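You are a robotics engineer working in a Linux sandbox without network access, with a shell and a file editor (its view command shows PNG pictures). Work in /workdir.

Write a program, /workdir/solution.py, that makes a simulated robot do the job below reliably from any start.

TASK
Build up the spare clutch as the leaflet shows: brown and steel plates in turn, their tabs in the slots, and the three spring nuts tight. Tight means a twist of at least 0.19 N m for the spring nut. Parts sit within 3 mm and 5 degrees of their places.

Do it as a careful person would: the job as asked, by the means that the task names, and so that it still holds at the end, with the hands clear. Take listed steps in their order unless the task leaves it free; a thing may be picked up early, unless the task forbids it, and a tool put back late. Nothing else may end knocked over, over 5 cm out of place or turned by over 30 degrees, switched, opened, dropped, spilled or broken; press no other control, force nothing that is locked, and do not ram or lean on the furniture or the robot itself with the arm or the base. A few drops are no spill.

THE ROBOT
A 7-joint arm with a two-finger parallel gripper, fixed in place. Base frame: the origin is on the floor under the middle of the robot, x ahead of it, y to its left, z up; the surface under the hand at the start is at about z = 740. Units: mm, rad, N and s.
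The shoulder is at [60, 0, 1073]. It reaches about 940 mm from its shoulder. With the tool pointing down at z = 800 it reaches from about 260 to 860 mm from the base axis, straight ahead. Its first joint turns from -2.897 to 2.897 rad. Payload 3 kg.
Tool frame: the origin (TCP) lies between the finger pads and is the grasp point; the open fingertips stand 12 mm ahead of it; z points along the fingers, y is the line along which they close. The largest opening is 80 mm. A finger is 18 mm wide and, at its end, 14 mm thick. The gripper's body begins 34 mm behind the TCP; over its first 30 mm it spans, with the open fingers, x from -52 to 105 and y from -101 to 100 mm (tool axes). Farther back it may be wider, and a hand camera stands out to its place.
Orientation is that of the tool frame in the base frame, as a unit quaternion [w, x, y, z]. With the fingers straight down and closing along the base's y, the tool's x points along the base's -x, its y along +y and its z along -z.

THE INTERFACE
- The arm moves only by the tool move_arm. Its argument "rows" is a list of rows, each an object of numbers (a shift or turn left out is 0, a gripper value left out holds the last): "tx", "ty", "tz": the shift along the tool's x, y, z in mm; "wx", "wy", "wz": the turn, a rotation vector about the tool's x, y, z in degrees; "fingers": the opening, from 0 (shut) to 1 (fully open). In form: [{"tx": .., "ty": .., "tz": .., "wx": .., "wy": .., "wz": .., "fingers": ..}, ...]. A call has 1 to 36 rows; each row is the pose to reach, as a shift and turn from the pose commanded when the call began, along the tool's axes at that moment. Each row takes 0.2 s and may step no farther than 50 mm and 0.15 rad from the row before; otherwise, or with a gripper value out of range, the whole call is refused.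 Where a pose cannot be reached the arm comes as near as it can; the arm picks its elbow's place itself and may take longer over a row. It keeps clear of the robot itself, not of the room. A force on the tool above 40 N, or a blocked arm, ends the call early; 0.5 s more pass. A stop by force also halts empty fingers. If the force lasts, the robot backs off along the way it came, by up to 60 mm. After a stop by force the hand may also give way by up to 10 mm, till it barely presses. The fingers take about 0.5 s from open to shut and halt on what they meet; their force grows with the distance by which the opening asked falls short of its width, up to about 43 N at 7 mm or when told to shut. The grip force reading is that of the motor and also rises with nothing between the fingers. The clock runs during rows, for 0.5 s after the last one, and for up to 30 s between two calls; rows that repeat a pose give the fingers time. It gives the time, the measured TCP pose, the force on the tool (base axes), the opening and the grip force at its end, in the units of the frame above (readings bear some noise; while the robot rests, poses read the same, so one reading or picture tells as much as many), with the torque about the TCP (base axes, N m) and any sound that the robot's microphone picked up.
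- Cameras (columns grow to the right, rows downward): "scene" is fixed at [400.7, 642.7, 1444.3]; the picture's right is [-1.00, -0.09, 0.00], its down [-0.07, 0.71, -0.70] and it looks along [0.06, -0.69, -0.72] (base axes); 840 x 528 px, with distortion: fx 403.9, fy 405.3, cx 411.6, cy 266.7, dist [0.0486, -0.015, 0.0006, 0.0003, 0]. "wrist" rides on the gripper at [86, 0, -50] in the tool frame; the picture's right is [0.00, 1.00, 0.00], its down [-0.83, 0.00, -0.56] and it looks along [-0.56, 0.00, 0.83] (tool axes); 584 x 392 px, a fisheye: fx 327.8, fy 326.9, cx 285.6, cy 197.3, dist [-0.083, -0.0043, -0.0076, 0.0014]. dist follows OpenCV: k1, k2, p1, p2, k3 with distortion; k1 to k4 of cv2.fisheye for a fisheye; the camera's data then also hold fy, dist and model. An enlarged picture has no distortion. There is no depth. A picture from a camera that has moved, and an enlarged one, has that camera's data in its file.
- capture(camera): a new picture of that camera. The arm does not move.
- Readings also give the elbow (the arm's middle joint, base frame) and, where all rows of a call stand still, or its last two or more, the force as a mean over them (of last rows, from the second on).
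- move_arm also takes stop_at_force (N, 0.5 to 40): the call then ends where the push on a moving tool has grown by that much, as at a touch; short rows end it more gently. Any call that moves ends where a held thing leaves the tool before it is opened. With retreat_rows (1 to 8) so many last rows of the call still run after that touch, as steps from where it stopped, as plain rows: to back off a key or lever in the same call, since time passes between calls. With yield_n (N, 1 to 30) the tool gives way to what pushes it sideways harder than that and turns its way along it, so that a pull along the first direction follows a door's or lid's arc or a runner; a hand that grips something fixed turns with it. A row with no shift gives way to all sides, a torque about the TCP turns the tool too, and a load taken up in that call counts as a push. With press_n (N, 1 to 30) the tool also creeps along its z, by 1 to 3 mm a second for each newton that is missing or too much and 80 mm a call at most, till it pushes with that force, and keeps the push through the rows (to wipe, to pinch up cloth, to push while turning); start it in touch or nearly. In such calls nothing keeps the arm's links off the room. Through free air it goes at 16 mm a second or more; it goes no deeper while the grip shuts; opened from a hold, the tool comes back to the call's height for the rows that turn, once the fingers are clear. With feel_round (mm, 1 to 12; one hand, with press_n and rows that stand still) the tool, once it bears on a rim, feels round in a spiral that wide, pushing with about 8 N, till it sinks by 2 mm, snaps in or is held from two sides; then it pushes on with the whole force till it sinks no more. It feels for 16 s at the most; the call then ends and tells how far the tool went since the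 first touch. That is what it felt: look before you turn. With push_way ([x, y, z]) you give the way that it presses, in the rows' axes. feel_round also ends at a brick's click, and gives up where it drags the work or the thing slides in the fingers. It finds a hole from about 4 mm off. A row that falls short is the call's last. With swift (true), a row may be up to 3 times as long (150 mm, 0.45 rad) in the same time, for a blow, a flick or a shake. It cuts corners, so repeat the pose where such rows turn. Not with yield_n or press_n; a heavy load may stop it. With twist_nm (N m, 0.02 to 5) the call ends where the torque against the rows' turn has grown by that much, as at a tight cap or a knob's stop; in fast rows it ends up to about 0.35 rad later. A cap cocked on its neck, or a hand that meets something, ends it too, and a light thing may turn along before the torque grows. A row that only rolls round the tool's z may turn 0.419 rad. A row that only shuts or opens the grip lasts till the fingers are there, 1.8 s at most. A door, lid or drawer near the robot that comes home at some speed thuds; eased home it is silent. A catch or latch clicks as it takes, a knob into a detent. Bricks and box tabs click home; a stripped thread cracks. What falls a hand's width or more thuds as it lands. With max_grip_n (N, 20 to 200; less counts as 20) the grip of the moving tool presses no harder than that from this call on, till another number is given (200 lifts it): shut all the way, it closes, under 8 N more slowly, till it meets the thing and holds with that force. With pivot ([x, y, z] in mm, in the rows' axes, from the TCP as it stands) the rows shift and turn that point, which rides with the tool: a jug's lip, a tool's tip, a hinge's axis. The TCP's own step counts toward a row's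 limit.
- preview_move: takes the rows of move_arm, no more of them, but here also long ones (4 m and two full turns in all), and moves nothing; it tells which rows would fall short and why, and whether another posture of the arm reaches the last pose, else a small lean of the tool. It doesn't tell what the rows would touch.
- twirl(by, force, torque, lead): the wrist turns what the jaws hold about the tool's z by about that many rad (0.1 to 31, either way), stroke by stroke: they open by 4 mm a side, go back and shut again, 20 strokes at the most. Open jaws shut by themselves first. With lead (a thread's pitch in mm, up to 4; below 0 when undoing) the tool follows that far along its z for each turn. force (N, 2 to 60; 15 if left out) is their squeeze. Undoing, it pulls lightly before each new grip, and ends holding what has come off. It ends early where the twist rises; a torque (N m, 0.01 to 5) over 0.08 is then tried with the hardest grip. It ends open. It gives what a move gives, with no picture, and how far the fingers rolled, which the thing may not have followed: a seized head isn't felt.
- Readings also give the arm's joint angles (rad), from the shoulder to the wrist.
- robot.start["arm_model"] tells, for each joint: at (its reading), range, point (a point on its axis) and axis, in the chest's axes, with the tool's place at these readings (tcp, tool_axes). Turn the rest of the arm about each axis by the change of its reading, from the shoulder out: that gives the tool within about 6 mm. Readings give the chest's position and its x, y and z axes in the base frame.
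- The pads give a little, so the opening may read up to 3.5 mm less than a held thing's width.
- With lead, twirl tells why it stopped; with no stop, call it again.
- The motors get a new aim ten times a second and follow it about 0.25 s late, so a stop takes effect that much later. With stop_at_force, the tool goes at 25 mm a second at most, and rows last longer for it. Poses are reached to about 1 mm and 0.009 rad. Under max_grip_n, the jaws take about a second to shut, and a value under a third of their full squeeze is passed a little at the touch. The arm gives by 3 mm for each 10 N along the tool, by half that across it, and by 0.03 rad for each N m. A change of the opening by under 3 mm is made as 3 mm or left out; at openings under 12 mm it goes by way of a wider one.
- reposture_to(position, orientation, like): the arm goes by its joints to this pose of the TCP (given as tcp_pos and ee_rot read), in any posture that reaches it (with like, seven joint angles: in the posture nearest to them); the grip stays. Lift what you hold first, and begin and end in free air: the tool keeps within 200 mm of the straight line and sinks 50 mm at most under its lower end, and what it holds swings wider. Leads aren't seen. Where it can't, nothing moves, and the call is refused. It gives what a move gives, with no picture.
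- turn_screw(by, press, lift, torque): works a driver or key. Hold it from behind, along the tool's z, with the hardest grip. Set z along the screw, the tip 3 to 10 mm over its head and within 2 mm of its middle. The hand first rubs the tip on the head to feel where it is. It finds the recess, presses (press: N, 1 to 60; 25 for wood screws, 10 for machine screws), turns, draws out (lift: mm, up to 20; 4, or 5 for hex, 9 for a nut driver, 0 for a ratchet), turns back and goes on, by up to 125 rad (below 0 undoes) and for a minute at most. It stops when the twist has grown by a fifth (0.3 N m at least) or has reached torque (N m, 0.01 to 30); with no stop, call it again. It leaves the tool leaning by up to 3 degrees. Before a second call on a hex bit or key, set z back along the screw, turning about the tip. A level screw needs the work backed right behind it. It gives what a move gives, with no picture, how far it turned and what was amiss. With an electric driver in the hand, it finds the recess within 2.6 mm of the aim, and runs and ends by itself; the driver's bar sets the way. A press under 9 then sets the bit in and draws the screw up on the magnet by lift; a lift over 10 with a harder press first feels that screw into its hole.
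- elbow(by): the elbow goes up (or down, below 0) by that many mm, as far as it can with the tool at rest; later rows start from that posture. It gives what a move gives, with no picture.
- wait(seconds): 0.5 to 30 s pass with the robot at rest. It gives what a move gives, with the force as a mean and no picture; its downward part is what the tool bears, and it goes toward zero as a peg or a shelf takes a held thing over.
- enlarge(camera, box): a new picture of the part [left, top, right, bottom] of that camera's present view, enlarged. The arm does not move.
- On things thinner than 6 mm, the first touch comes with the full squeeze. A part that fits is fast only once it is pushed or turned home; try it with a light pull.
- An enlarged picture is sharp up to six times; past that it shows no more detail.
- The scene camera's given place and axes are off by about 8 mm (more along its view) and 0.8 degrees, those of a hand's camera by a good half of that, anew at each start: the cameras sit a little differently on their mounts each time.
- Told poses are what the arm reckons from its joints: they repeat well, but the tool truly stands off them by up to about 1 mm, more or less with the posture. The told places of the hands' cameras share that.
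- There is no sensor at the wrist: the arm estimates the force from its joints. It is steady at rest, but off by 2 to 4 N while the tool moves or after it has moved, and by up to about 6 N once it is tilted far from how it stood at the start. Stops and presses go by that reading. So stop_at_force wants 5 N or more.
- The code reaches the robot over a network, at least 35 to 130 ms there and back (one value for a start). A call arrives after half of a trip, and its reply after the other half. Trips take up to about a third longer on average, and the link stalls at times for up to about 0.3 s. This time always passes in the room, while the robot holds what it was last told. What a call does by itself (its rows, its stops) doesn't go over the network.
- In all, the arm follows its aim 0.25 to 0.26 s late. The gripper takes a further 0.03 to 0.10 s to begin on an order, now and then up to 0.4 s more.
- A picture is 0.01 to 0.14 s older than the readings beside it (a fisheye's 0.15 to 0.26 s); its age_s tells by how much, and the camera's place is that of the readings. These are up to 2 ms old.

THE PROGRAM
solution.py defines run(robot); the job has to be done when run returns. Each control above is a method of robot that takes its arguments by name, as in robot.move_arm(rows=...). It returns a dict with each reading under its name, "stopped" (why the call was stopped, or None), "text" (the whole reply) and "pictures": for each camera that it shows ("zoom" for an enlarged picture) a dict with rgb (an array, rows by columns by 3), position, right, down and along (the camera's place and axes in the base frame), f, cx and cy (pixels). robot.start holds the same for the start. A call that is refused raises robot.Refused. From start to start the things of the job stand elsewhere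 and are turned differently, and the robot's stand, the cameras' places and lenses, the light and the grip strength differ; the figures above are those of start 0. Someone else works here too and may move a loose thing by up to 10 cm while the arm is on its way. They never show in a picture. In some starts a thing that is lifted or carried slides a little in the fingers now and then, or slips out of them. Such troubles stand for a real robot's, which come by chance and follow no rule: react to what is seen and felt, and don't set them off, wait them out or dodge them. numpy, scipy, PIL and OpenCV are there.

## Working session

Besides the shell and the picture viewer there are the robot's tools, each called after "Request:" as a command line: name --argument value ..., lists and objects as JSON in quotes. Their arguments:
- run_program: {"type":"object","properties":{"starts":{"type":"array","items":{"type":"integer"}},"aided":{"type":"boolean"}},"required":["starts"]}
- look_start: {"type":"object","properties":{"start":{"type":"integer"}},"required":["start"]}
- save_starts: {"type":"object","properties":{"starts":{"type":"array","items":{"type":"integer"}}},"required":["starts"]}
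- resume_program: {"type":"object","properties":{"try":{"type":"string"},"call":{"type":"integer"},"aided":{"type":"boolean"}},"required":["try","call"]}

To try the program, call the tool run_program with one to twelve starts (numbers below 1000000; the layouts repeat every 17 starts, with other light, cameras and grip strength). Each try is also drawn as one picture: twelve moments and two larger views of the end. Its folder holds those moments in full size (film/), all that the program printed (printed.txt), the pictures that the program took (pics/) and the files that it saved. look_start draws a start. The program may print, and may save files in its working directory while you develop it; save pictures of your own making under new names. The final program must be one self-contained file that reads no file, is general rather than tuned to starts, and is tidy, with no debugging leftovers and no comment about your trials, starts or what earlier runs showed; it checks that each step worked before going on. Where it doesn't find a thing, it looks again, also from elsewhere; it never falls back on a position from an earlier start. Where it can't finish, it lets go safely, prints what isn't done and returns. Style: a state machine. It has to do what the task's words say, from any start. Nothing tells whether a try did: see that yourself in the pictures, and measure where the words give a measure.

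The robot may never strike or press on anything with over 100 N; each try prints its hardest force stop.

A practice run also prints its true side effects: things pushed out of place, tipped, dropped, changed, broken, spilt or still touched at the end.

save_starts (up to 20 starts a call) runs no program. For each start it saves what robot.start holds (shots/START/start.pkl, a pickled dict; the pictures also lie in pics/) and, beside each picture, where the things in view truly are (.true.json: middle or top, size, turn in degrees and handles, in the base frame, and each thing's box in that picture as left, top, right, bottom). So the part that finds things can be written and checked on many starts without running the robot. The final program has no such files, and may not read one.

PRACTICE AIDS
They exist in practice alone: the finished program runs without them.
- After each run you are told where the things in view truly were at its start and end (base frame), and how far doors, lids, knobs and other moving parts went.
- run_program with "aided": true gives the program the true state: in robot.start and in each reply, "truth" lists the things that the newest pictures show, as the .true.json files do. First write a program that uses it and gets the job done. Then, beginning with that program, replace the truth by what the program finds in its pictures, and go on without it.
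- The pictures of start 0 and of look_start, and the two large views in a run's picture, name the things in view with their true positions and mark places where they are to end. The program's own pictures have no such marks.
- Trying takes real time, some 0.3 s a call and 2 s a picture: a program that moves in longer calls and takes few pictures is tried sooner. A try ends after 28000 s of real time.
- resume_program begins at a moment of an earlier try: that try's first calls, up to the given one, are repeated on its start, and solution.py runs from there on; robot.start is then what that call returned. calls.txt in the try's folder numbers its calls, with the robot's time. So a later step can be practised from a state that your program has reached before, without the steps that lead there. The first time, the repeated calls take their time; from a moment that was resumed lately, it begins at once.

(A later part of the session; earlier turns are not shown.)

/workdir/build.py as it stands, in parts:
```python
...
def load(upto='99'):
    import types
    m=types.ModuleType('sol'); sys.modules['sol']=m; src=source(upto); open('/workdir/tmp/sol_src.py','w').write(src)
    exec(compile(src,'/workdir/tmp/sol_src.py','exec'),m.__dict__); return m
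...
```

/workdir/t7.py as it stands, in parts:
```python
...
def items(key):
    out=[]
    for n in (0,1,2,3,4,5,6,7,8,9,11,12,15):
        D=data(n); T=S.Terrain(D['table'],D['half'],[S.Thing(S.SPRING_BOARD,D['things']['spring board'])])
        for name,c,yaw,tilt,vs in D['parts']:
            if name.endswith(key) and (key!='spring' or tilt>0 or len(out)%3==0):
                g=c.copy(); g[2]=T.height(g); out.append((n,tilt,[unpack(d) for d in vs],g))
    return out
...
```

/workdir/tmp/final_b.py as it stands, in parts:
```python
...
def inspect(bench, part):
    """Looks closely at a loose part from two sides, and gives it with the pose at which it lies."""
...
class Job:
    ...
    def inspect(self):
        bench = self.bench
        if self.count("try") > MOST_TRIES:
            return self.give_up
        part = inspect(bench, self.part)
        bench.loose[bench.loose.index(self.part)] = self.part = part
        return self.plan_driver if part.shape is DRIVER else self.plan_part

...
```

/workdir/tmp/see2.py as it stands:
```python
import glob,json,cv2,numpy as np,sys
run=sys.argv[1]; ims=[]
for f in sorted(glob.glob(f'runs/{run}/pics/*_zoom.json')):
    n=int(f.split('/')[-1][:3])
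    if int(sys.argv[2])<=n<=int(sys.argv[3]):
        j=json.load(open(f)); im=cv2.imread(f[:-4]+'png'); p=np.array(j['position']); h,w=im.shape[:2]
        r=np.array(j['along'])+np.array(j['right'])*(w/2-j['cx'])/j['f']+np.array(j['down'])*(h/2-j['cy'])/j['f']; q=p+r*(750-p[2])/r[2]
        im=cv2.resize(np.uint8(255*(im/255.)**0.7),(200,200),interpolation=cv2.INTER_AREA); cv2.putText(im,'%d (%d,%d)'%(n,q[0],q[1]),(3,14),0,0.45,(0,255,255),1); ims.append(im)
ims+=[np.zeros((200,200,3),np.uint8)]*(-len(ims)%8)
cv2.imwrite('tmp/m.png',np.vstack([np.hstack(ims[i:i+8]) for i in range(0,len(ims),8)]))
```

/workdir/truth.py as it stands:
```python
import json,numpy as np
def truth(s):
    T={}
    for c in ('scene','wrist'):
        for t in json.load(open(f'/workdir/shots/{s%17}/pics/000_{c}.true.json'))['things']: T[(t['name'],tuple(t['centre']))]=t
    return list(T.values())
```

Request:
run_program --starts '[153,154,156,158,159,161,164,165,167,169]'

```text
start 153: the program ran to its end; ended at 1555 s after 709 calls; force stops 0; side effects: none; picture: runs/050_start153/film.png
truly, at the start (base frame, mm): clutch basket middle [573.0, -10.0, 785.0], turned -180.0 degrees; brown friction plate middle [405.0, 204.0, 758.0], turned -79.0 degrees; steel clutch plate middle [376.0, 347.0, 758.0], turned -79.0 degrees; brown friction plate middle [519.0, 375.0, 758.0], turned -79.0 degrees; steel clutch plate middle [548.0, 232.0, 758.0], turned -79.0 degrees; brown friction plate middle [590.0, -343.0, 758.0], turned -90.0 degrees; clutch pusher middle [591.0, -349.0, 756.0], turned -95.0 degrees; pressure plate middle [636.0, -199.0, 767.0], turned 97.0 degrees; red clutch spring middle [367.0, -141.0, 758.0], turned 73.0 degrees; red clutch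 spring middle [513.0, -133.0, 758.0], turned -79.0 degrees; red clutch spring middle [523.0, -428.0, 749.0], turned 24.0 degrees; spring nut middle [428.0, -136.0, 754.0], turned -56.0 degrees; spring nut middle [466.0, -359.0, 754.0], turned 66.0 degrees; spring nut middle [450.0, -210.0, 754.0], turned 104.0 degrees; clutch plate board middle [462.0, 289.0, 748.0], turned -79.0 degrees
truly, at the end (base frame, mm): clutch basket middle [571.0, -11.0, 785.0], turned 180.0 degrees; brown friction plate middle [571.0, -11.0, 785.0], turned -180.0 degrees; brown friction plate middle [571.0, -12.0, 795.0], turned 179.0 degrees; pressure plate middle [571.0, -11.0, 806.0], turned 60.0 degrees; red clutch spring middle [552.0, 0.0, 809.0], turned 36.0 degrees; red clutch spring middle [590.0, -1.0, 809.0], turned -38.0 degrees; spring nut middle [590.0, 0.0, 823.0], turned -99.0 degrees; spring nut middle [571.0, -33.0, 823.0], turned 67.0 degrees; spring nut middle [552.0, 0.0, 823.0], turned 161.0 degrees; yellow nut driver middle [401.0, -290.0, 764.0], turned -90.0 degrees; clutch spring board middle [515.0, -268.0, 750.0], turned -90.0 degrees
Part 1 of 13 is in its seat: the pusher.
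Part 2 of 13 is in its seat: the brown plate.
Part 3 of 13 is in its seat: the steel plate.
Part 4 of 13 is in its seat: the brown plate.
Part 5 of 13 is in its seat: the steel plate.
Part 6 of 13 is in its seat: the brown plate.
Part 7 of 13 is in its seat: the pressure plate.
Setback: the spring has moved.
Part 8 of 13 is in its seat: the spring.
Part 9 of 13 is in its seat: the spring.
Part 10 of 13 is in its seat: the spring.
Part 11 of 13 is in its seat: the nut.
Part 12 of 13 is in its seat: the nut.
Part 13 of 13 is in its seat: the nut.
Setback: the nut driver is not to be made out in the fingers.
Nut 1 of 3 is tight, at 0.40 N m.
Nut 2 of 3 is tight, at 0.38 N m.
Nut 3 of 3 is tight, at 0.40 N m.
The clutch is built and its three nuts are tight; the nut driver is back in its place.

start 154: the program ran to its end; ended at 1450 s after 663 calls; force stops 0; side effects: none; picture: runs/050_start154/film.png
truly, at the start (base frame, mm): clutch basket middle [494.0, 490.0, 785.0], turned -47.0 degrees; brown friction plate middle [180.0, 499.0, 758.0], turned -49.0 degrees; steel clutch plate middle [85.0, 609.0, 758.0], turned -49.0 degrees; brown friction plate middle [195.0, 705.0, 758.0], turned -49.0 degrees; steel clutch plate middle [291.0, 594.0, 758.0], turned -49.0 degrees; brown friction plate middle [751.0, 204.0, 758.0], turned -52.0 degrees; clutch pusher middle [796.0, 298.0, 748.0], turned -71.0 degrees; pressure plate middle [659.0, 275.0, 767.0], turned 107.0 degrees; red clutch spring middle [685.0, 149.0, 758.0], turned 46.0 degrees; red clutch spring middle [584.0, 354.0, 758.0], turned 173.0 degrees; red clutch spring middle [610.0, 160.0, 758.0], turned -5.0 degrees; spring nut middle [470.0, 224.0, 754.0], turned 79.0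 degrees; spring nut middle [706.0, 116.0, 754.0], turned 141.0 degrees; spring nut middle [468.0, 310.0, 745.0], turned -97.0 degrees; clutch plate board middle [188.0, 602.0, 748.0], turned -49.0 degrees
truly, at the end (base frame, mm): clutch basket middle [493.0, 490.0, 785.0], turned -47.0 degrees; brown friction plate middle [493.0, 491.0, 790.0], turned -107.0 degrees; brown friction plate middle [494.0, 490.0, 795.0], turned -107.0 degrees; pressure plate middle [494.0, 490.0, 806.0], turned -167.0 degrees; red clutch spring middle [509.0, 505.0, 809.0], turned 65.0 degrees; red clutch spring middle [472.0, 496.0, 809.0], turned -87.0 degrees; red clutch spring middle [499.0, 468.0, 809.0], turned 51.0 degrees; spring nut middle [498.0, 469.0, 823.0], turned 93.0 degrees; spring nut middle [509.0, 505.0, 823.0], turned 128.0 degrees; spring nut middle [472.0, 497.0, 823.0], turned -117.0 degrees; yellow nut driver middle [569.0, 128.0, 764.0], turned -53.0 degrees; clutch spring board middle [646.0, 217.0, 750.0], turned -52.0 degrees
Part 1 of 13 is in its seat: the pusher.
Part 2 of 13 is in its seat: the brown plate.
Part 3 of 13 is in its seat: the steel plate.
Part 4 of 13 is in its seat: the brown plate.
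Part 5 of 13 is in its seat: the steel plate.
Part 6 of 13 is in its seat: the brown plate.
Part 7 of 13 is in its seat: the pressure plate.
Part 8 of 13 is in its seat: the spring.
Part 9 of 13 is in its seat: the spring.
Part 10 of 13 is in its seat: the spring.
Part 11 of 13 is in its seat: the nut.
Part 12 of 13 is in its seat: the nut.
Part 13 of 13 is in its seat: the nut.
Nut 1 of 3 is tight, at 0.35 N m.
Nut 2 of 3 is tight, at 0.42 N m.
Nut 3 of 3 is tight, at 0.36 N m.
The clutch is built and its three nuts are tight; the nut driver is back in its place.

start 156: the program ran to its end; ended at 1690 s after 761 calls; force stops 0; side effects: none; picture: runs/050_start156/film.png
truly, at the start (base frame, mm): clutch basket middle [501.0, 494.0, 785.0], turned -48.0 degrees; brown friction plate middle [259.0, 534.0, 758.0], turned -45.0 degrees; steel clutch plate middle [156.0, 637.0, 758.0], turned -45.0 degrees; brown friction plate middle [260.0, 740.0, 758.0], turned -45.0 degrees; steel clutch plate middle [363.0, 636.0, 758.0], turned -45.0 degrees; brown friction plate middle [765.0, 281.0, 759.0], turned -45.0 degrees; clutch pusher middle [441.0, 320.0, 747.0], turned 31.0 degrees; pressure plate middle [861.0, 260.0, 760.0], turned 133.0 degrees; red clutch spring middle [651.0, 209.0, 758.0], turned -115.0 degrees; red clutch spring middle [593.0, 369.0, 758.0], turned -166.0 degrees; red clutch spring middle [671.0, 264.0, 758.0], turned 122.0 degrees; spring nut middle [557.0, 301.0, 754.0], turned -137.0 degrees; spring nut middle [495.0, 220.0, 749.0], turned 123.0 degrees; spring nut middle [622.0, 440.0, 754.0], turned -17.0 degrees; yellow nut driver middle [601.0, 173.0, 764.0], turned -45.0 degrees; clutch spring board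 middle [660.0, 281.0, 750.0], turned -45.0 degrees
truly, at the end (base frame, mm): clutch basket middle [501.0, 494.0, 785.0], turned -48.0 degrees; brown friction plate middle [501.0, 494.0, 785.0], turned -107.0 degrees; brown friction plate middle [501.0, 494.0, 795.0], turned -168.0 degrees; brown friction plate middle [501.0, 494.0, 790.0], turned 72.0 degrees; pressure plate middle [501.0, 494.0, 806.0], turned -168.0 degrees; red clutch spring middle [517.0, 508.0, 809.0], turned -117.0 degrees; red clutch spring middle [480.0, 500.0, 809.0], turned -161.0 degrees; red clutch spring middle [506.0, 472.0, 809.0], turned 168.0 degrees; spring nut middle [506.0, 472.0, 823.0], turned -164.0 degrees; spring nut middle [517.0, 509.0, 823.0], turned 152.0 degrees; spring nut middle [480.0, 500.0, 823.0], turned 22.0 degrees; yellow nut driver middle [594.0, 183.0, 764.0], turned -45.0 degrees; clutch spring board middle [660.0, 281.0, 750.0], turned -45.0 degrees
Part 1 of 13 is in its seat: the pusher.
Part 2 of 13 is in its seat: the brown plate.
Part 3 of 13 is in its seat: the steel plate.
Setback: the arm stopped on its way: stopped in row 4: the held thing left the tool; the commanded pose is now the measured one.
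Part 4 of 13 is in its seat: the brown plate.
Part 5 of 13 is in its seat: the steel plate.
Part 6 of 13 is in its seat: the brown plate.
Part 7 of 13 is in its seat: the pressure plate.
Part 8 of 13 is in its seat: the spring.
Setback: the arm stopped on its way: stopped in row 5: the held thing left the tool; the commanded pose is now the measured one.
Part 9 of 13 is in its seat: the spring.
Part 10 of 13 is in its seat: the spring.
Part 11 of 13 is in its seat: the nut.
Part 12 of 13 is in its seat: the nut.
Part 13 of 13 is in its seat: the nut.
Nut 1 of 3 is tight, at 0.35 N m.
Nut 2 of 3 is tight, at 0.34 N m.
Nut 3 of 3 is tight, at 0.36 N m.
The clutch is built and its three nuts are tight; the nut driver is back in its place.

start 158: the program ran to its end; ended at 1484 s after 689 calls; force stops 1, the hardest at 40 N; side effects: none; picture: runs/050_start158/film.png
truly, at the start (base frame, mm): clutch basket middle [407.0, 476.0, 785.0], turned -34.0 degrees; brown friction plate middle [188.0, 564.0, 758.0], turned -45.0 degrees; steel clutch plate middle [85.0, 667.0, 758.0], turned -45.0 degrees; brown friction plate middle [188.0, 770.0, 758.0], turned -45.0 degrees; steel clutch plate middle [291.0, 667.0, 758.0], turned -45.0 degrees; brown friction plate middle [695.0, 281.0, 758.0], turned -45.0 degrees; clutch pusher middle [672.0, 437.0, 748.0], turned 126.0 degrees; pressure plate middle [558.0, 323.0, 768.0], turned -99.0 degrees; red clutch spring middle [422.0, 305.0, 758.0], turned -35.0 degrees; red clutch spring middle [752.0, 217.0, 749.0], turned 163.0 degrees; red clutch spring middle [631.0, 216.0, 758.0], turned 74.0 degrees; spring nut middle [373.0, 284.0, 749.0], turned -173.0 degrees; spring nut middle [408.0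, 257.0, 754.0], turned 78.0 degrees; spring nut middle [552.0, 220.0, 754.0], turned 126.0 degrees; clutch plate board middle [188.0, 667.0, 748.0], turned -45.0 degrees
truly, at the end (base frame, mm): clutch basket middle [407.0, 475.0, 785.0], turned -33.0 degrees; brown friction plate middle [407.0, 475.0, 785.0], turned -94.0 degrees; brown friction plate middle [406.0, 475.0, 795.0], turned -154.0 degrees; brown friction plate middle [407.0, 475.0, 790.0], turned -93.0 degrees; pressure plate middle [407.0, 475.0, 806.0], turned -33.0 degrees; red clutch spring middle [385.0, 477.0, 809.0], turned -108.0 degrees; red clutch spring middle [419.0, 493.0, 809.0], turned -86.0 degrees; red clutch spring middle [417.0, 455.0, 809.0], turned -179.0 degrees; spring nut middle [385.0, 476.0, 823.0], turned 97.0 degrees; spring nut middle [417.0, 455.0, 823.0], turned 82.0 degrees; spring nut middle [419.0, 493.0, 823.0], turned 140.0 degrees; yellow nut driver middle [524.0, 183.0, 764.0], turned -45.0 degrees; clutch spring board middle [589.0, 281.0, 750.0], turned -45.0 degrees
Part 1 of 13 is in its seat: the pusher.
Part 2 of 13 is in its seat: the brown plate.
Part 3 of 13 is in its seat: the steel plate.
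Part 4 of 13 is in its seat: the brown plate.
Part 5 of 13 is in its seat: the steel plate.
Part 6 of 13 is in its seat: the brown plate.
Part 7 of 13 is in its seat: the pressure plate.
Setback: the spring has moved.
Part 8 of 13 is in its seat: the spring.
Part 9 of 13 is in its seat: the spring.
Part 10 of 13 is in its seat: the spring.
Part 11 of 13 is in its seat: the nut.
Setback: the nut caught on its way to its seat.
Part 12 of 13 is in its seat: the nut.
Part 13 of 13 is in its seat: the nut.
Nut 1 of 3 is tight, at 0.34 N m.
Nut 2 of 3 is tight, at 0.36 N m.
Nut 3 of 3 is tight, at 0.42 N m.
The clutch is built and its three nuts are tight; the nut driver is back in its place.

start 159: the program ran to its end; ended at 1386 s after 651 calls; force stops 0; side effects: none; picture: runs/050_start159/film.png
truly, at the start (base frame, mm): clutch basket middle [433.0, 429.0, 785.0], turned -36.0 degrees; brown friction plate middle [198.0, 484.0, 758.0], turned -39.0 degrees; steel clutch plate middle [85.0, 576.0, 758.0], turned -39.0 degrees; brown friction plate middle [177.0, 689.0, 758.0], turned -39.0 degrees; steel clutch plate middle [290.0, 597.0, 758.0], turned -39.0 degrees; brown friction plate middle [719.0, 204.0, 759.0], turned -45.0 degrees; clutch pusher middle [592.0, 117.0, 756.0], turned 5.0 degrees; pressure plate middle [638.0, 271.0, 768.0], turned 115.0 degrees; red clutch spring middle [626.0, 84.0, 758.0], turned -135.0 degrees; red clutch spring middle [589.0, 359.0, 758.0], turned -11.0 degrees; red clutch spring middle [624.0, 157.0, 758.0], turned -44.0 degrees; spring nut middle [475.0, 256.0, 754.0], turned -49.0 degrees; spring nut middle [405.0, 247.0, 745.0], turned -142.0 degrees; spring nut middle [482.0, 95.0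, 745.0], turned -35.0 degrees; yellow nut driver middle [555.0, 93.0, 764.0], turned -44.0 degrees; clutch spring board middle [612.0, 203.0, 750.0], turned -44.0 degrees
truly, at the end (base frame, mm): clutch basket middle [434.0, 427.0, 785.0], turned -36.0 degrees; brown friction plate middle [434.0, 427.0, 795.0], turned -96.0 degrees; brown friction plate middle [433.0, 427.0, 790.0], turned 84.0 degrees; pressure plate middle [434.0, 426.0, 806.0], turned 84.0 degrees; red clutch spring middle [446.0, 444.0, 809.0], turned -103.0 degrees; red clutch spring middle [411.0, 429.0, 809.0], turned -140.0 degrees; red clutch spring middle [443.0, 406.0, 809.0], turned 24.0 degrees; spring nut middle [412.0, 429.0, 823.0], turned -46.0 degrees; spring nut middle [442.0, 407.0, 823.0], turned 156.0 degrees; spring nut middle [447.0, 445.0, 823.0], turned -42.0 degrees; yellow nut driver middle [549.0, 103.0, 764.0], turned -45.0 degrees; clutch spring board middle [612.0, 203.0, 750.0], turned -44.0 degrees
Part 1 of 13 is in its seat: the pusher.
Part 2 of 13 is in its seat: the brown plate.
Part 3 of 13 is in its seat: the steel plate.
Part 4 of 13 is in its seat: the brown plate.
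Part 5 of 13 is in its seat: the steel plate.
Part 6 of 13 is in its seat: the brown plate.
Part 7 of 13 is in its seat: the pressure plate.
Part 8 of 13 is in its seat: the spring.
Part 9 of 13 is in its seat: the spring.
Part 10 of 13 is in its seat: the spring.
Part 11 of 13 is in its seat: the nut.
Part 12 of 13 is in its seat: the nut.
Part 13 of 13 is in its seat: the nut.
Nut 1 of 3 is tight, at 0.40 N m.
Nut 2 of 3 is tight, at 0.40 N m.
Nut 3 of 3 is tight, at 0.35 N m.
The clutch is built and its three nuts are tight; the nut driver is back in its place.

start 161: the program ran to its end; ended at 2001 s after 885 calls; force stops 0; side effects: none; picture: runs/050_start161/film.png
truly, at the start (base frame, mm): clutch basket middle [502.0, 514.0, 785.0], turned -44.0 degrees; brown friction plate middle [257.0, 558.0, 758.0], turned -53.0 degrees; steel clutch plate middle [169.0, 674.0, 758.0], turned -53.0 degrees; brown friction plate middle [285.0, 763.0, 758.0], turned -53.0 degrees; steel clutch plate middle [373.0, 647.0, 758.0], turned -53.0 degrees; brown friction plate middle [765.0, 280.0, 766.0], turned -43.0 degrees; clutch pusher middle [683.0, 500.0, 747.0], turned -39.0 degrees; pressure plate middle [797.0, 212.0, 761.0], turned -153.0 degrees; red clutch spring middle [715.0, 144.0, 758.0], turned -140.0 degrees; red clutch spring middle [579.0, 407.0, 758.0], turned -81.0 degrees; red clutch spring middle [445.0, 296.0, 747.0], turned -134.0 degrees; spring nut middle [488.0, 258.0, 754.0], turned -72.0 degrees; spring nut middle [479.0, 327.0, 747.0], turned 36.0 degrees; spring nut middle [659.0, 380.0, 754.0], turned 106.0 degrees; clutch plate board middle [271.0, 661.0, 748.0], turned -53.0 degrees
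truly, at the end (base frame, mm): clutch basket middle [501.0, 514.0, 785.0], turned -44.0 degrees; brown friction plate middle [501.0, 515.0, 785.0], turned -104.0 degrees; brown friction plate middle [501.0, 514.0, 795.0], turned 75.0 degrees; pressure plate middle [501.0, 514.0, 806.0], turned -44.0 degrees; red clutch spring middle [517.0, 529.0, 809.0], turned -125.0 degrees; red clutch spring middle [480.0, 520.0, 809.0], turned -173.0 degrees; red clutch spring middle [507.0, 493.0, 809.0], turned 169.0 degrees; spring nut middle [517.0, 530.0, 823.0], turned -43.0 degrees; spring nut middle [480.0, 520.0, 823.0], turned 6.0 degrees; spring nut middle [507.0, 493.0, 823.0], turned -179.0 degrees; yellow nut driver middle [597.0, 177.0, 758.0], turned -44.0 degrees; clutch spring board middle [659.0, 277.0, 750.0], turned -43.0 degrees
Part 1 of 13 is in its seat: the pusher.
Part 2 of 13 is in its seat: the brown plate.
Part 3 of 13 is in its seat: the steel plate.
Part 4 of 13 is in its seat: the brown plate.
Part 5 of 13 is in its seat: the steel plate.
Part 6 of 13 is in its seat: the brown plate.
Part 7 of 13 is in its seat: the pressure plate.
Part 8 of 13 is in its seat: the spring.
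Part 9 of 13 is in its seat: the spring.
Part 10 of 13 is in its seat: the spring.
Part 11 of 13 is in its seat: the nut.
Setback: the arm stopped on its way: stopped in row 5: the held thing left the tool; the commanded pose is now the measured one.
Part 12 of 13 is in its seat: the nut.
Part 13 of 13 is in its seat: the nut.
Setback: the arm stopped on its way: stopped in row 18: the held thing left the tool; the commanded pose is now the measured one.
Setback: the nut driver slipped out of the fingers.
Setback: the arm stopped on its way: stopped in row 4: the held thing left the tool; the commanded pose is now the measured one.
Nut 1 of 3 is tight, at 0.38 N m.
Nut 2 of 3 is tight, at 0.36 N m.
Nut 3 of 3 is tight, at 0.40 N m.
The clutch is built and its three nuts are tight; the nut driver is back in its place.

start 164: the program ran to its end; ended at 1487 s after 672 calls; force stops 0; side effects: none; picture: runs/050_start164/film.png
truly, at the start (base frame, mm): clutch basket middle [583.0, -44.0, 785.0], turned -99.0 degrees; brown friction plate middle [528.0, 161.0, 758.0], turned -77.0 degrees; steel clutch plate middle [494.0, 303.0, 758.0], turned -77.0 degrees; brown friction plate middle [636.0, 337.0, 758.0], turned -77.0 degrees; steel clutch plate middle [670.0, 195.0, 758.0], turned -77.0 degrees; brown friction plate middle [689.0, -393.0, 758.0], turned -90.0 degrees; clutch pusher middle [598.0, -453.0, 756.0], turned -125.0 degrees; pressure plate middle [759.0, -348.0, 764.0], turned -80.0 degrees; red clutch spring middle [443.0, -322.0, 747.0], turned -90.0 degrees; red clutch spring middle [538.0, -348.0, 758.0], turned 113.0 degrees; red clutch spring middle [668.0, -248.0, 758.0], turned 163.0 degrees; spring nut middle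 [547.0, -416.0, 754.0], turned -89.0 degrees; spring nut middle [559.0, -293.0, 754.0], turned -153.0 degrees; yellow nut driver middle [497.0, -353.0, 764.0], turned -90.0 degrees; clutch spring board middle [615.0, -318.0, 750.0], turned -90.0 degrees
truly, at the end (base frame, mm): clutch basket middle [582.0, -45.0, 785.0], turned -99.0 degrees; brown friction plate middle [582.0, -45.0, 795.0], turned -159.0 degrees; pressure plate middle [582.0, -45.0, 806.0], turned -100.0 degrees; red clutch spring middle [603.0, -49.0, 809.0], turned 109.0 degrees; red clutch spring middle [568.0, -62.0, 809.0], turned 177.0 degrees; red clutch spring middle [574.0, -25.0, 809.0], turned 168.0 degrees; spring nut middle [568.0, -62.0, 823.0], turned -87.0 degrees; spring nut middle [574.0, -25.0, 823.0], turned -132.0 degrees; spring nut middle [604.0, -49.0, 823.0], turned -167.0 degrees; yellow nut driver middle [500.0, -341.0, 764.0], turned -90.0 degrees; clutch spring board middle [615.0, -318.0, 750.0], turned -90.0 degrees
Part 1 of 13 is in its seat: the pusher.
Part 2 of 13 is in its seat: the brown plate.
Part 3 of 13 is in its seat: the steel plate.
Part 4 of 13 is in its seat: the brown plate.
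Part 5 of 13 is in its seat: the steel plate.
Part 6 of 13 is in its seat: the brown plate.
Part 7 of 13 is in its seat: the pressure plate.
Part 8 of 13 is in its seat: the spring.
Part 9 of 13 is in its seat: the spring.
Part 10 of 13 is in its seat: the spring.
Part 11 of 13 is in its seat: the nut.
Part 12 of 13 is in its seat: the nut.
Part 13 of 13 is in its seat: the nut.
Nut 1 of 3 is tight, at 0.35 N m.
Nut 2 of 3 is tight, at 0.39 N m.
Nut 3 of 3 is tight, at 0.42 N m.
The clutch is built and its three nuts are tight; the nut driver is back in its place.

start 165: the program ran to its end; ended at 1452 s after 669 calls; force stops 0; side effects: none; picture: runs/050_start165/film.png
truly, at the start (base frame, mm): clutch basket middle [581.0, -3.0, 785.0], turned 12.0 degrees; brown friction plate middle [428.0, 218.0, 758.0], turned -86.0 degrees; steel clutch plate middle [418.0, 364.0, 758.0], turned -86.0 degrees; brown friction plate middle [564.0, 374.0, 758.0], turned -86.0 degrees; steel clutch plate middle [574.0, 228.0, 758.0], turned -86.0 degrees; brown friction plate middle [590.0, -343.0, 758.0], turned -90.0 degrees; clutch pusher middle [534.0, -276.0, 756.0], turned -120.0 degrees; pressure plate middle [634.0, -189.0, 767.0], turned -61.0 degrees; red clutch spring middle [664.0, -291.0, 758.0], turned 94.0 degrees; red clutch spring middle [355.0, -133.0, 749.0], turned 77.0 degrees; red clutch spring middle [493.0, -417.0, 758.0], turned 145.0 degrees; spring nut middle [461.0, -251.0, 754.0], turned 66.0 degrees; spring nut middle [477.0, -348.0, 754.0], turned 61.0 degrees; spring nut middle [402.0, -123.0, 754.0], turned -42.0 degrees; clutch plate board middle [496.0, 296.0, 748.0], turned -86.0 degrees
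truly, at the end (base frame, mm): clutch basket middle [580.0, -3.0, 785.0], turned 12.0 degrees; brown friction plate middle [580.0, -3.0, 795.0], turned -168.0 degrees; pressure plate middle [580.0, -3.0, 806.0], turned 11.0 degrees; red clutch spring middle [563.0, -18.0, 809.0], turned 91.0 degrees; red clutch spring middle [576.0, 18.0, 809.0], turned -101.0 degrees; spring nut middle [601.0, -10.0, 823.0], turned 85.0 degrees; spring nut middle [575.0, 18.0, 823.0], turned 88.0 degrees; spring nut middle [564.0, -18.0, 823.0], turned -49.0 degrees; yellow nut driver middle [400.0, -291.0, 764.0], turned -90.0 degrees; clutch spring board middle [514.0, -268.0, 750.0], turned -90.0 degrees
Part 1 of 13 is in its seat: the pusher.
Part 2 of 13 is in its seat: the brown plate.
Part 3 of 13 is in its seat: the steel plate.
Part 4 of 13 is in its seat: the brown plate.
Part 5 of 13 is in its seat: the steel plate.
Part 6 of 13 is in its seat: the brown plate.
Part 7 of 13 is in its seat: the pressure plate.
Part 8 of 13 is in its seat: the spring.
Part 9 of 13 is in its seat: the spring.
Part 10 of 13 is in its seat: the spring.
Part 11 of 13 is in its seat: the nut.
Part 12 of 13 is in its seat: the nut.
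Part 13 of 13 is in its seat: the nut.
Nut 1 of 3 is tight, at 0.40 N m.
Nut 2 of 3 is tight, at 0.35 N m.
Nut 3 of 3 is tight, at 0.35 N m.
The clutch is built and its three nuts are tight; the nut driver is back in its place.

start 167: the program ran to its end; ended at 1536 s after 708 calls; force stops 0; side effects: none; picture: runs/050_start167/film.png
truly, at the start (base frame, mm): clutch basket middle [594.0, -96.0, 785.0], turned -96.0 degrees; brown friction plate middle [429.0, 103.0, 758.0], turned -83.0 degrees; steel clutch plate middle [411.0, 248.0, 758.0], turned -83.0 degrees; brown friction plate middle [556.0, 266.0, 758.0], turned -83.0 degrees; steel clutch plate middle [574.0, 121.0, 758.0], turned -83.0 degrees; brown friction plate middle [595.0, -453.0, 758.0], turned -94.0 degrees; clutch pusher middle [471.0, -482.0, 756.0], turned -117.0 degrees; pressure plate middle [606.0, -307.0, 767.0], turned -94.0 degrees; red clutch spring middle [531.0, -266.0, 758.0], turned -99.0 degrees; red clutch spring middle [449.0, -411.0, 758.0], turned -148.0 degrees; red clutch spring middle [520.0, -233.0, 758.0], turned -1.0 degrees; spring nut middle [455.0, -306.0, 754.0], turned -93.0 degrees; spring nut middle [318.0, -212.0, 745.0], turned -29.0 degrees; spring nut middle [452.0, -447.0, 754.0], turned 3.0 degrees; yellow nut driver middle [406.0, -399.0, 764.0], turned -94.0 degrees; clutch spring board middle [526.0, -373.0, 750.0], turned -94.0 degrees
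truly, at the end (base frame, mm): clutch basket middle [593.0, -96.0, 785.0], turned -96.0 degrees; brown friction plate middle [592.0, -96.0, 795.0], turned -156.0 degrees; pressure plate middle [593.0, -96.0, 806.0], turned -96.0 degrees; red clutch spring middle [580.0, -115.0, 809.0], turned -60.0 degrees; red clutch spring middle [583.0, -76.0, 809.0], turned 13.0 degrees; spring nut middle [584.0, -76.0, 823.0], turned -105.0 degrees; spring nut middle [580.0, -114.0, 823.0], turned -41.0 degrees; spring nut middle [615.0, -99.0, 823.0], turned 12.0 degrees; yellow nut driver middle [409.0, -386.0, 764.0], turned -94.0 degrees; clutch spring board middle [526.0, -373.0, 750.0], turned -94.0 degrees
Setback: the arm stopped on its way: stopped in row 21: the held thing left the tool; the commanded pose is now the measured one.
Part 1 of 13 is in its seat: the pusher.
Part 2 of 13 is in its seat: the brown plate.
Part 3 of 13 is in its seat: the steel plate.
Part 4 of 13 is in its seat: the brown plate.
Part 5 of 13 is in its seat: the steel plate.
Part 6 of 13 is in its seat: the brown plate.
Part 7 of 13 is in its seat: the pressure plate.
Part 8 of 13 is in its seat: the spring.
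Setback: the spring has moved.
Part 9 of 13 is in its seat: the spring.
Part 10 of 13 is in its seat: the spring.
Part 11 of 13 is in its seat: the nut.
Part 12 of 13 is in its seat: the nut.
Part 13 of 13 is in its seat: the nut.
Nut 1 of 3 is tight, at 0.42 N m.
Nut 2 of 3 is tight, at 0.39 N m.
Nut 3 of 3 is tight, at 0.36 N m.
The clutch is built and its three nuts are tight; the nut driver is back in its place.

start 169: the program ran to its end; ended at 1545 s after 712 calls; force stops 0; side effects: none; picture: runs/050_start169/film.png
truly, at the start (base frame, mm): clutch basket middle [609.0, 388.0, 785.0], turned -52.0 degrees; brown friction plate middle [375.0, 456.0, 758.0], turned -41.0 degrees; steel clutch plate middle [266.0, 552.0, 758.0], turned -41.0 degrees; brown friction plate middle [362.0, 662.0, 758.0], turned -41.0 degrees; steel clutch plate middle [472.0, 565.0, 758.0], turned -41.0 degrees; brown friction plate middle [876.0, 170.0, 758.0], turned -47.0 degrees; clutch pusher middle [817.0, 112.0, 756.0], turned 109.0 degrees; pressure plate middle [839.0, 278.0, 765.0], turned 44.0 degrees; red clutch spring middle [852.0, 78.0, 758.0], turned -139.0 degrees; red clutch spring middle [763.0, 144.0, 758.0], turned -70.0 degrees; red clutch spring middle [766.0, 368.0, 758.0], turned 82.0 degrees; spring nut middle [711.0, 213.0, 754.0], turned 178.0 degrees; spring nut middle [763.0, 196.0, 754.0], turned 60.0 degrees; spring nut middle [663.0, 266.0, 754.0], turned -127.0 degrees
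truly, at the end (base frame, mm): clutch basket middle [608.0, 388.0, 785.0], turned -52.0 degrees; brown friction plate middle [609.0, 388.0, 785.0], turned -113.0 degrees; brown friction plate middle [608.0, 388.0, 795.0], turned -113.0 degrees; pressure plate middle [608.0, 388.0, 806.0], turned -52.0 degrees; red clutch spring middle [626.0, 401.0, 809.0], turned -130.0 degrees; red clutch spring middle [611.0, 366.0, 809.0], turned 40.0 degrees; red clutch spring middle [587.0, 396.0, 809.0], turned 13.0 degrees; spring nut middle [611.0, 366.0, 823.0], turned 142.0 degrees; spring nut middle [626.0, 401.0, 823.0], turned -2.0 degrees; spring nut middle [588.0, 396.0, 823.0], turned -31.0 degrees; yellow nut driver middle [703.0, 80.0, 764.0], turned -47.0 degrees; clutch spring board middle [770.0, 173.0, 750.0], turned -47.0 degrees
Part 1 of 13 is in its seat: the pusher.
Part 2 of 13 is in its seat: the brown plate.
Part 3 of 13 is in its seat: the steel plate.
Part 4 of 13 is in its seat: the brown plate.
Part 5 of 13 is in its seat: the steel plate.
Part 6 of 13 is in its seat: the brown plate.
Part 7 of 13 is in its seat: the pressure plate.
Part 8 of 13 is in its seat: the spring.
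Part 9 of 13 is in its seat: the spring.
Part 10 of 13 is in its seat: the spring.
Part 11 of 13 is in its seat: the nut.
Part 12 of 13 is in its seat: the nut.
Part 13 of 13 is in its seat: the nut.
Setback: the arm stopped on its way: stopped in row 5: the held thing left the tool; the commanded pose is now the measured one.
Setback: the nut driver has slid down in the fingers.
Nut 1 of 3 is tight, at 0.36 N m.
Nut 2 of 3 is tight, at 0.35 N m.
Nut 3 of 3 is tight, at 0.41 N m.
The clutch is built and its three nuts are tight; the nut driver is back in its place.
```

```bash
cd /workdir && cat tmp/chk.py && python3 - <<'EOF'
import json,glob
ends={153:(401,-290),154:(569,128),156:(594,183),158:(524,183),159:(549,103),161:(597,177),164:(500,-341),165:(400,-291),167:(409,-386),169:(703,80)}
from truth import truth
import inspect
print(inspect.getsource(truth))
for n,e in ends.items():
    out=[]
    for f in glob.glob(f'shots/{n%17}/pics/*.true.json'):
        j=json.load(open(f)); L=j if isinstance(j,list) else j.get('things',j)
        for t in L:
            if 'driver' in t['name']: out.append((t.get('centre') or t.get('middle'),t.get('yaw')))
    print(n,e,out[:1])
EOF
grep -n -i "force\|stop" runs/050_start158/calls.txt | head
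```

```text
import glob,json,cv2,numpy as np
B={136:(572,-11),137:(493,490),138:(624,415),140:(505,526),144:(502,515),145:(493,441),149:(501,566),150:(594,-96),151:(534,480),152:(608,388)}
rows=[]
for s,(x,y) in B.items():
    ims=[]
    for f in sorted(glob.glob(f'runs/046_start{s}/pics/*_zoom.json')):
        n=int(f.split('/')[-1][:3])
        if n<30: continue
        j=json.load(open(f)); P=np.array([x,y,799.])-j['position']; d=np.linalg.norm(P)
        im=cv2.imread(f[:-4]+'png'); h,w=im.shape[:2]; z=P@j['along']
        u,v=j['cx']+j['f']*(P@j['right'])/z,j['cy']+j['f']*(P@j['down'])/z
        span=w/j['f']*z
        if z>0 and abs(u-w/2)<0.15*w and abs(v-h/2)<0.2*h and d>150 and span<175 and P[2]/d<-0.8:
            im=cv2.resize(im,(215,215),interpolation=cv2.INTER_AREA); cv2.putText(im,'%d:%d'%(s,n),(3,14),0,0.45,(0,255,255),1); ims.append(im)
    ims=ims[1:8]; rows.append(np.hstack(ims+[np.zeros((215,215,3),np.uint8)]*(7-len(ims))))
cv2.imwrite('tmp/m.png',np.vstack(rows[:5])); cv2.imwrite('tmp/m2.png',np.vstack(rows[5:]))
def truth(s):
    T={}
    for c in ('scene','wrist'):
        for t in json.load(open(f'/workdir/shots/{s%17}/pics/000_{c}.true.json'))['things']: T[(t['name'],tuple(t['centre']))]=t
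    return list(T.values())

153 (401, -290) []
154 (569, 128) []
156 (594, 183) []
158 (524, 183) [([530.0, 173.0, 764.0], -45.0)]
159 (549, 103) []
161 (597, 177) []
164 (500, -341) []
165 (400, -291) [([397.0, -303.0, 764.0], -90.0)]
167 (409, -386) []
169 (703, 80) []
```

View /workdir/runs/050_start161/film.png

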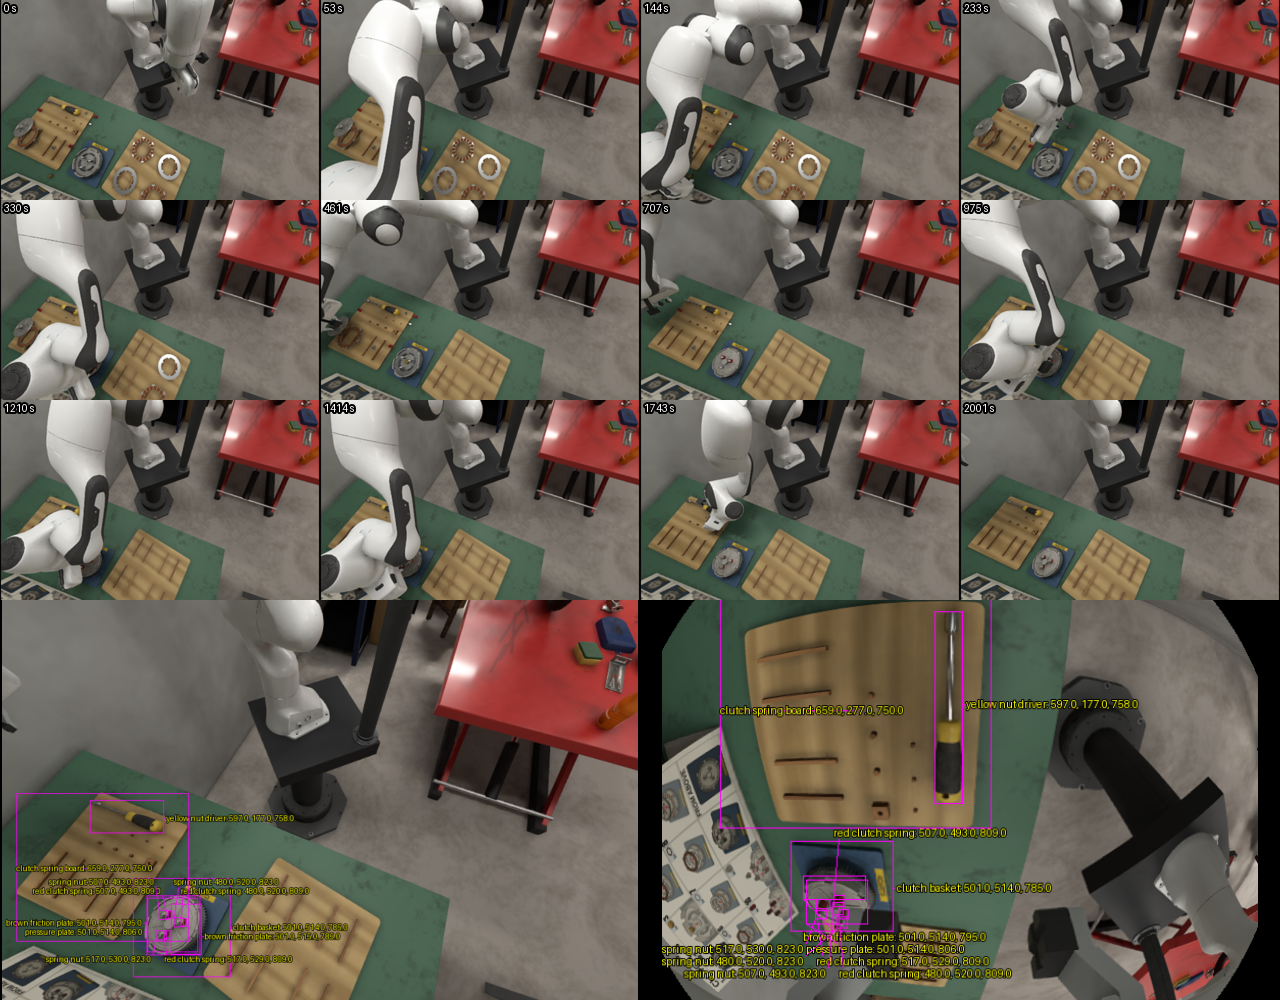

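```bash
cd /workdir && sed -e 's/^B=.*/B={153:(572,-11),154:(494,490),156:(501,494),158:(407,476),159:(433,428),161:(502,514),164:(583,-44),165:(581,-3),167:(594,-96),169:(609,388)}/' -e 's/046_/050_/' tmp/chk.py > tmp/chk3.py && python3 tmp/chk3.py
```

```text
(no output)
```

View /workdir/tmp/m.png

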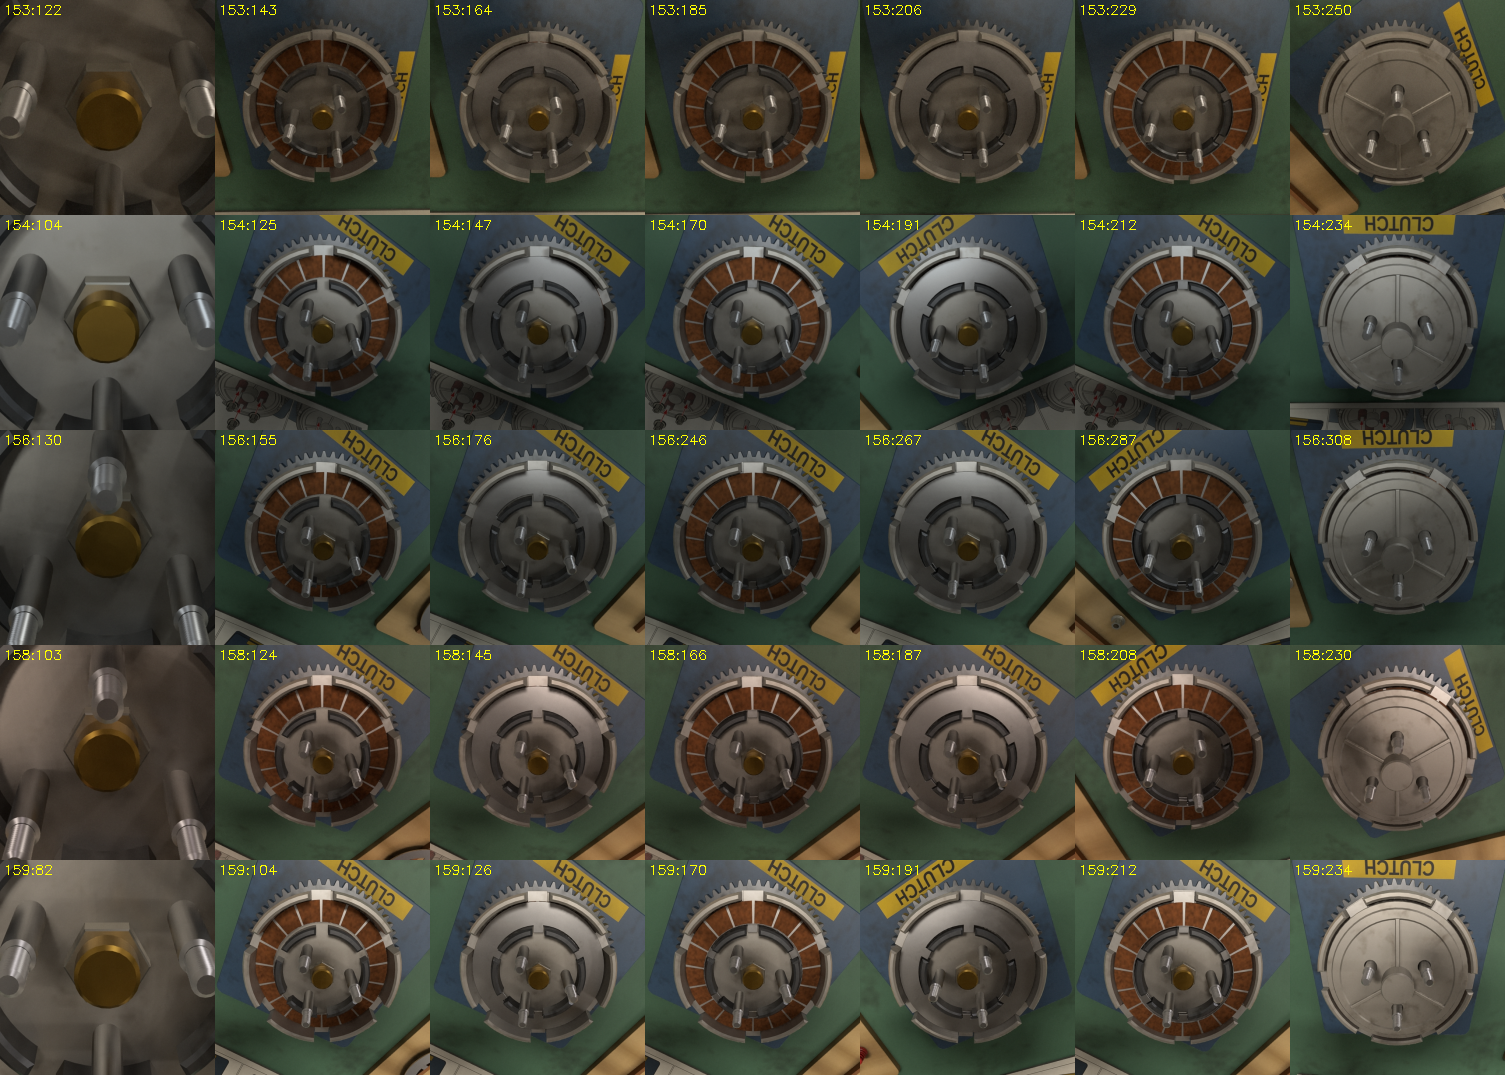

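View /workdir/tmp/m2.png

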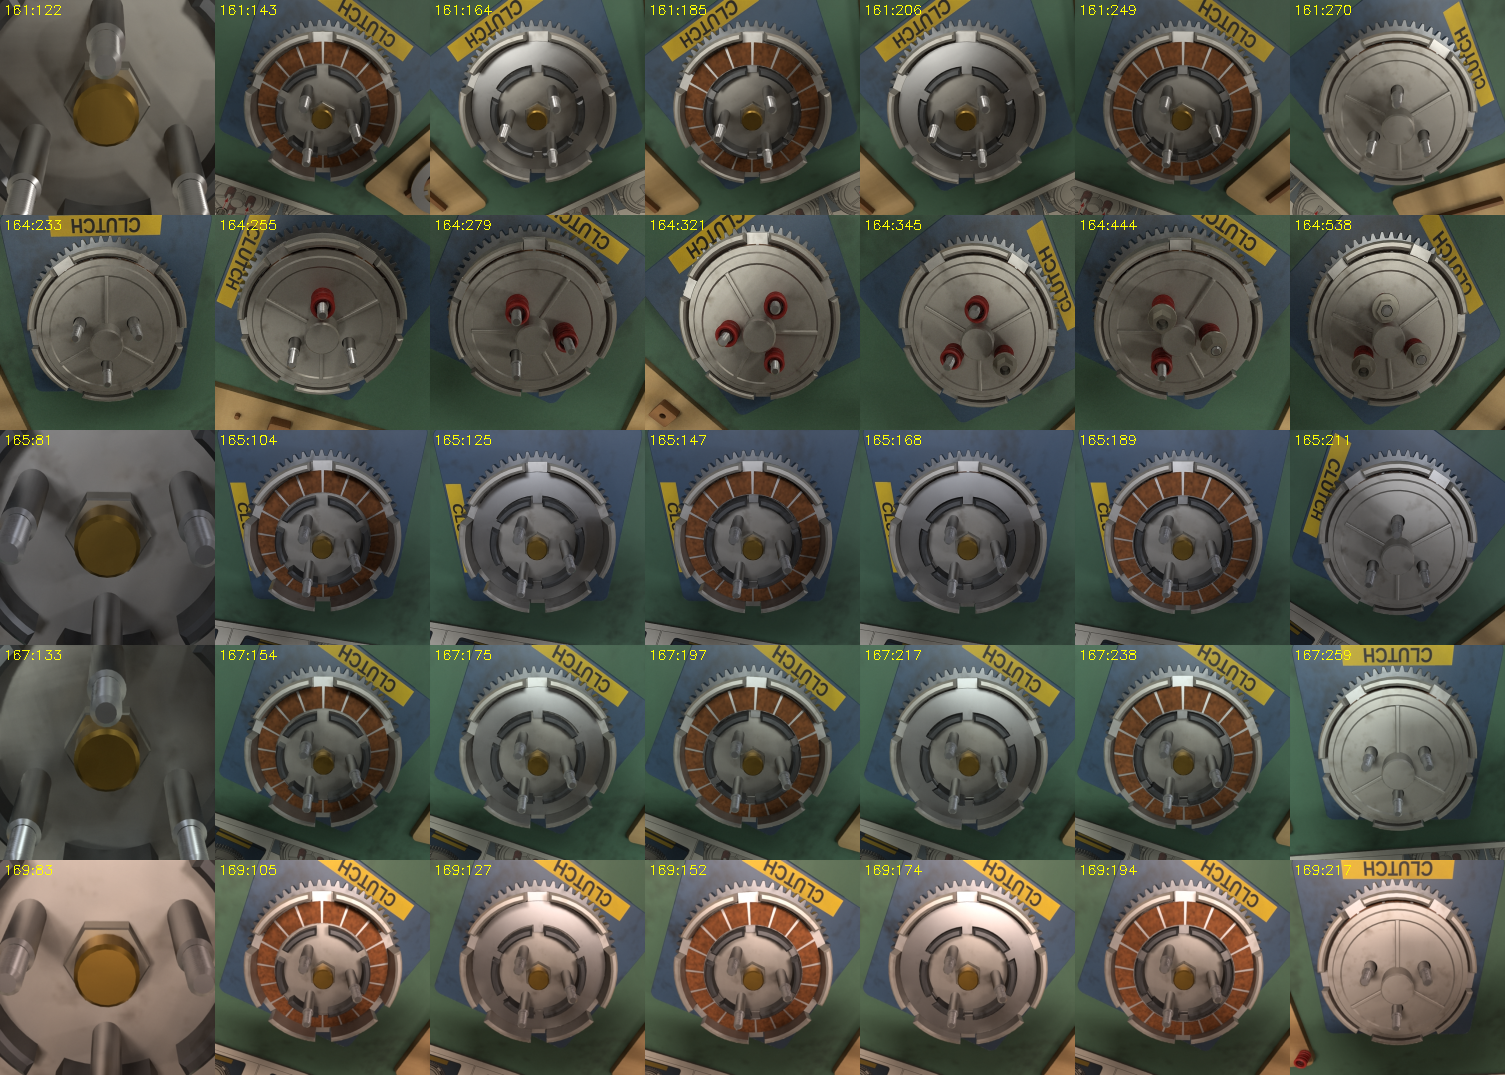

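```bash
cd /workdir && python3 tmp/see2.py 050_start164 60 235 && cp tmp/m.png tmp/m2.png && ls runs/050_start158/pics | grep zoom.png | cut -c1-3 | tr '\n' ' ' && python3 tmp/see2.py 050_start158 415 500
```

```text
003 007 010 012 015 025 027 030 033 036 038 041 043 046 048 051 053 057 060 062 065 072 079 082 085 092 093 095 102 103 105 107 110 116 119 124 126 129 131 138 140 145 148 150 152 159 161 166 169 171 173 180 182 187 190 192 194 201 203 208 210 212 215 221 223 230 232 234 236 241 243 245 247 249 251 253 260 261 263 269 270 273 275 277 283 284 286 293 294 296 298 300 307 308 310 316 317 320 322 325 331 332 334 341 342 344 345 366 367 384 385 398 399 415 416 425 428 430 436 437 439 445 446 448 454 455 458 459 480 481 502 503 518 519 534 536 538 544 545 547 553 554 556 557 578 579 600 601 614 615 623 625 627 645 646 673 674 704 705 740 742 
```

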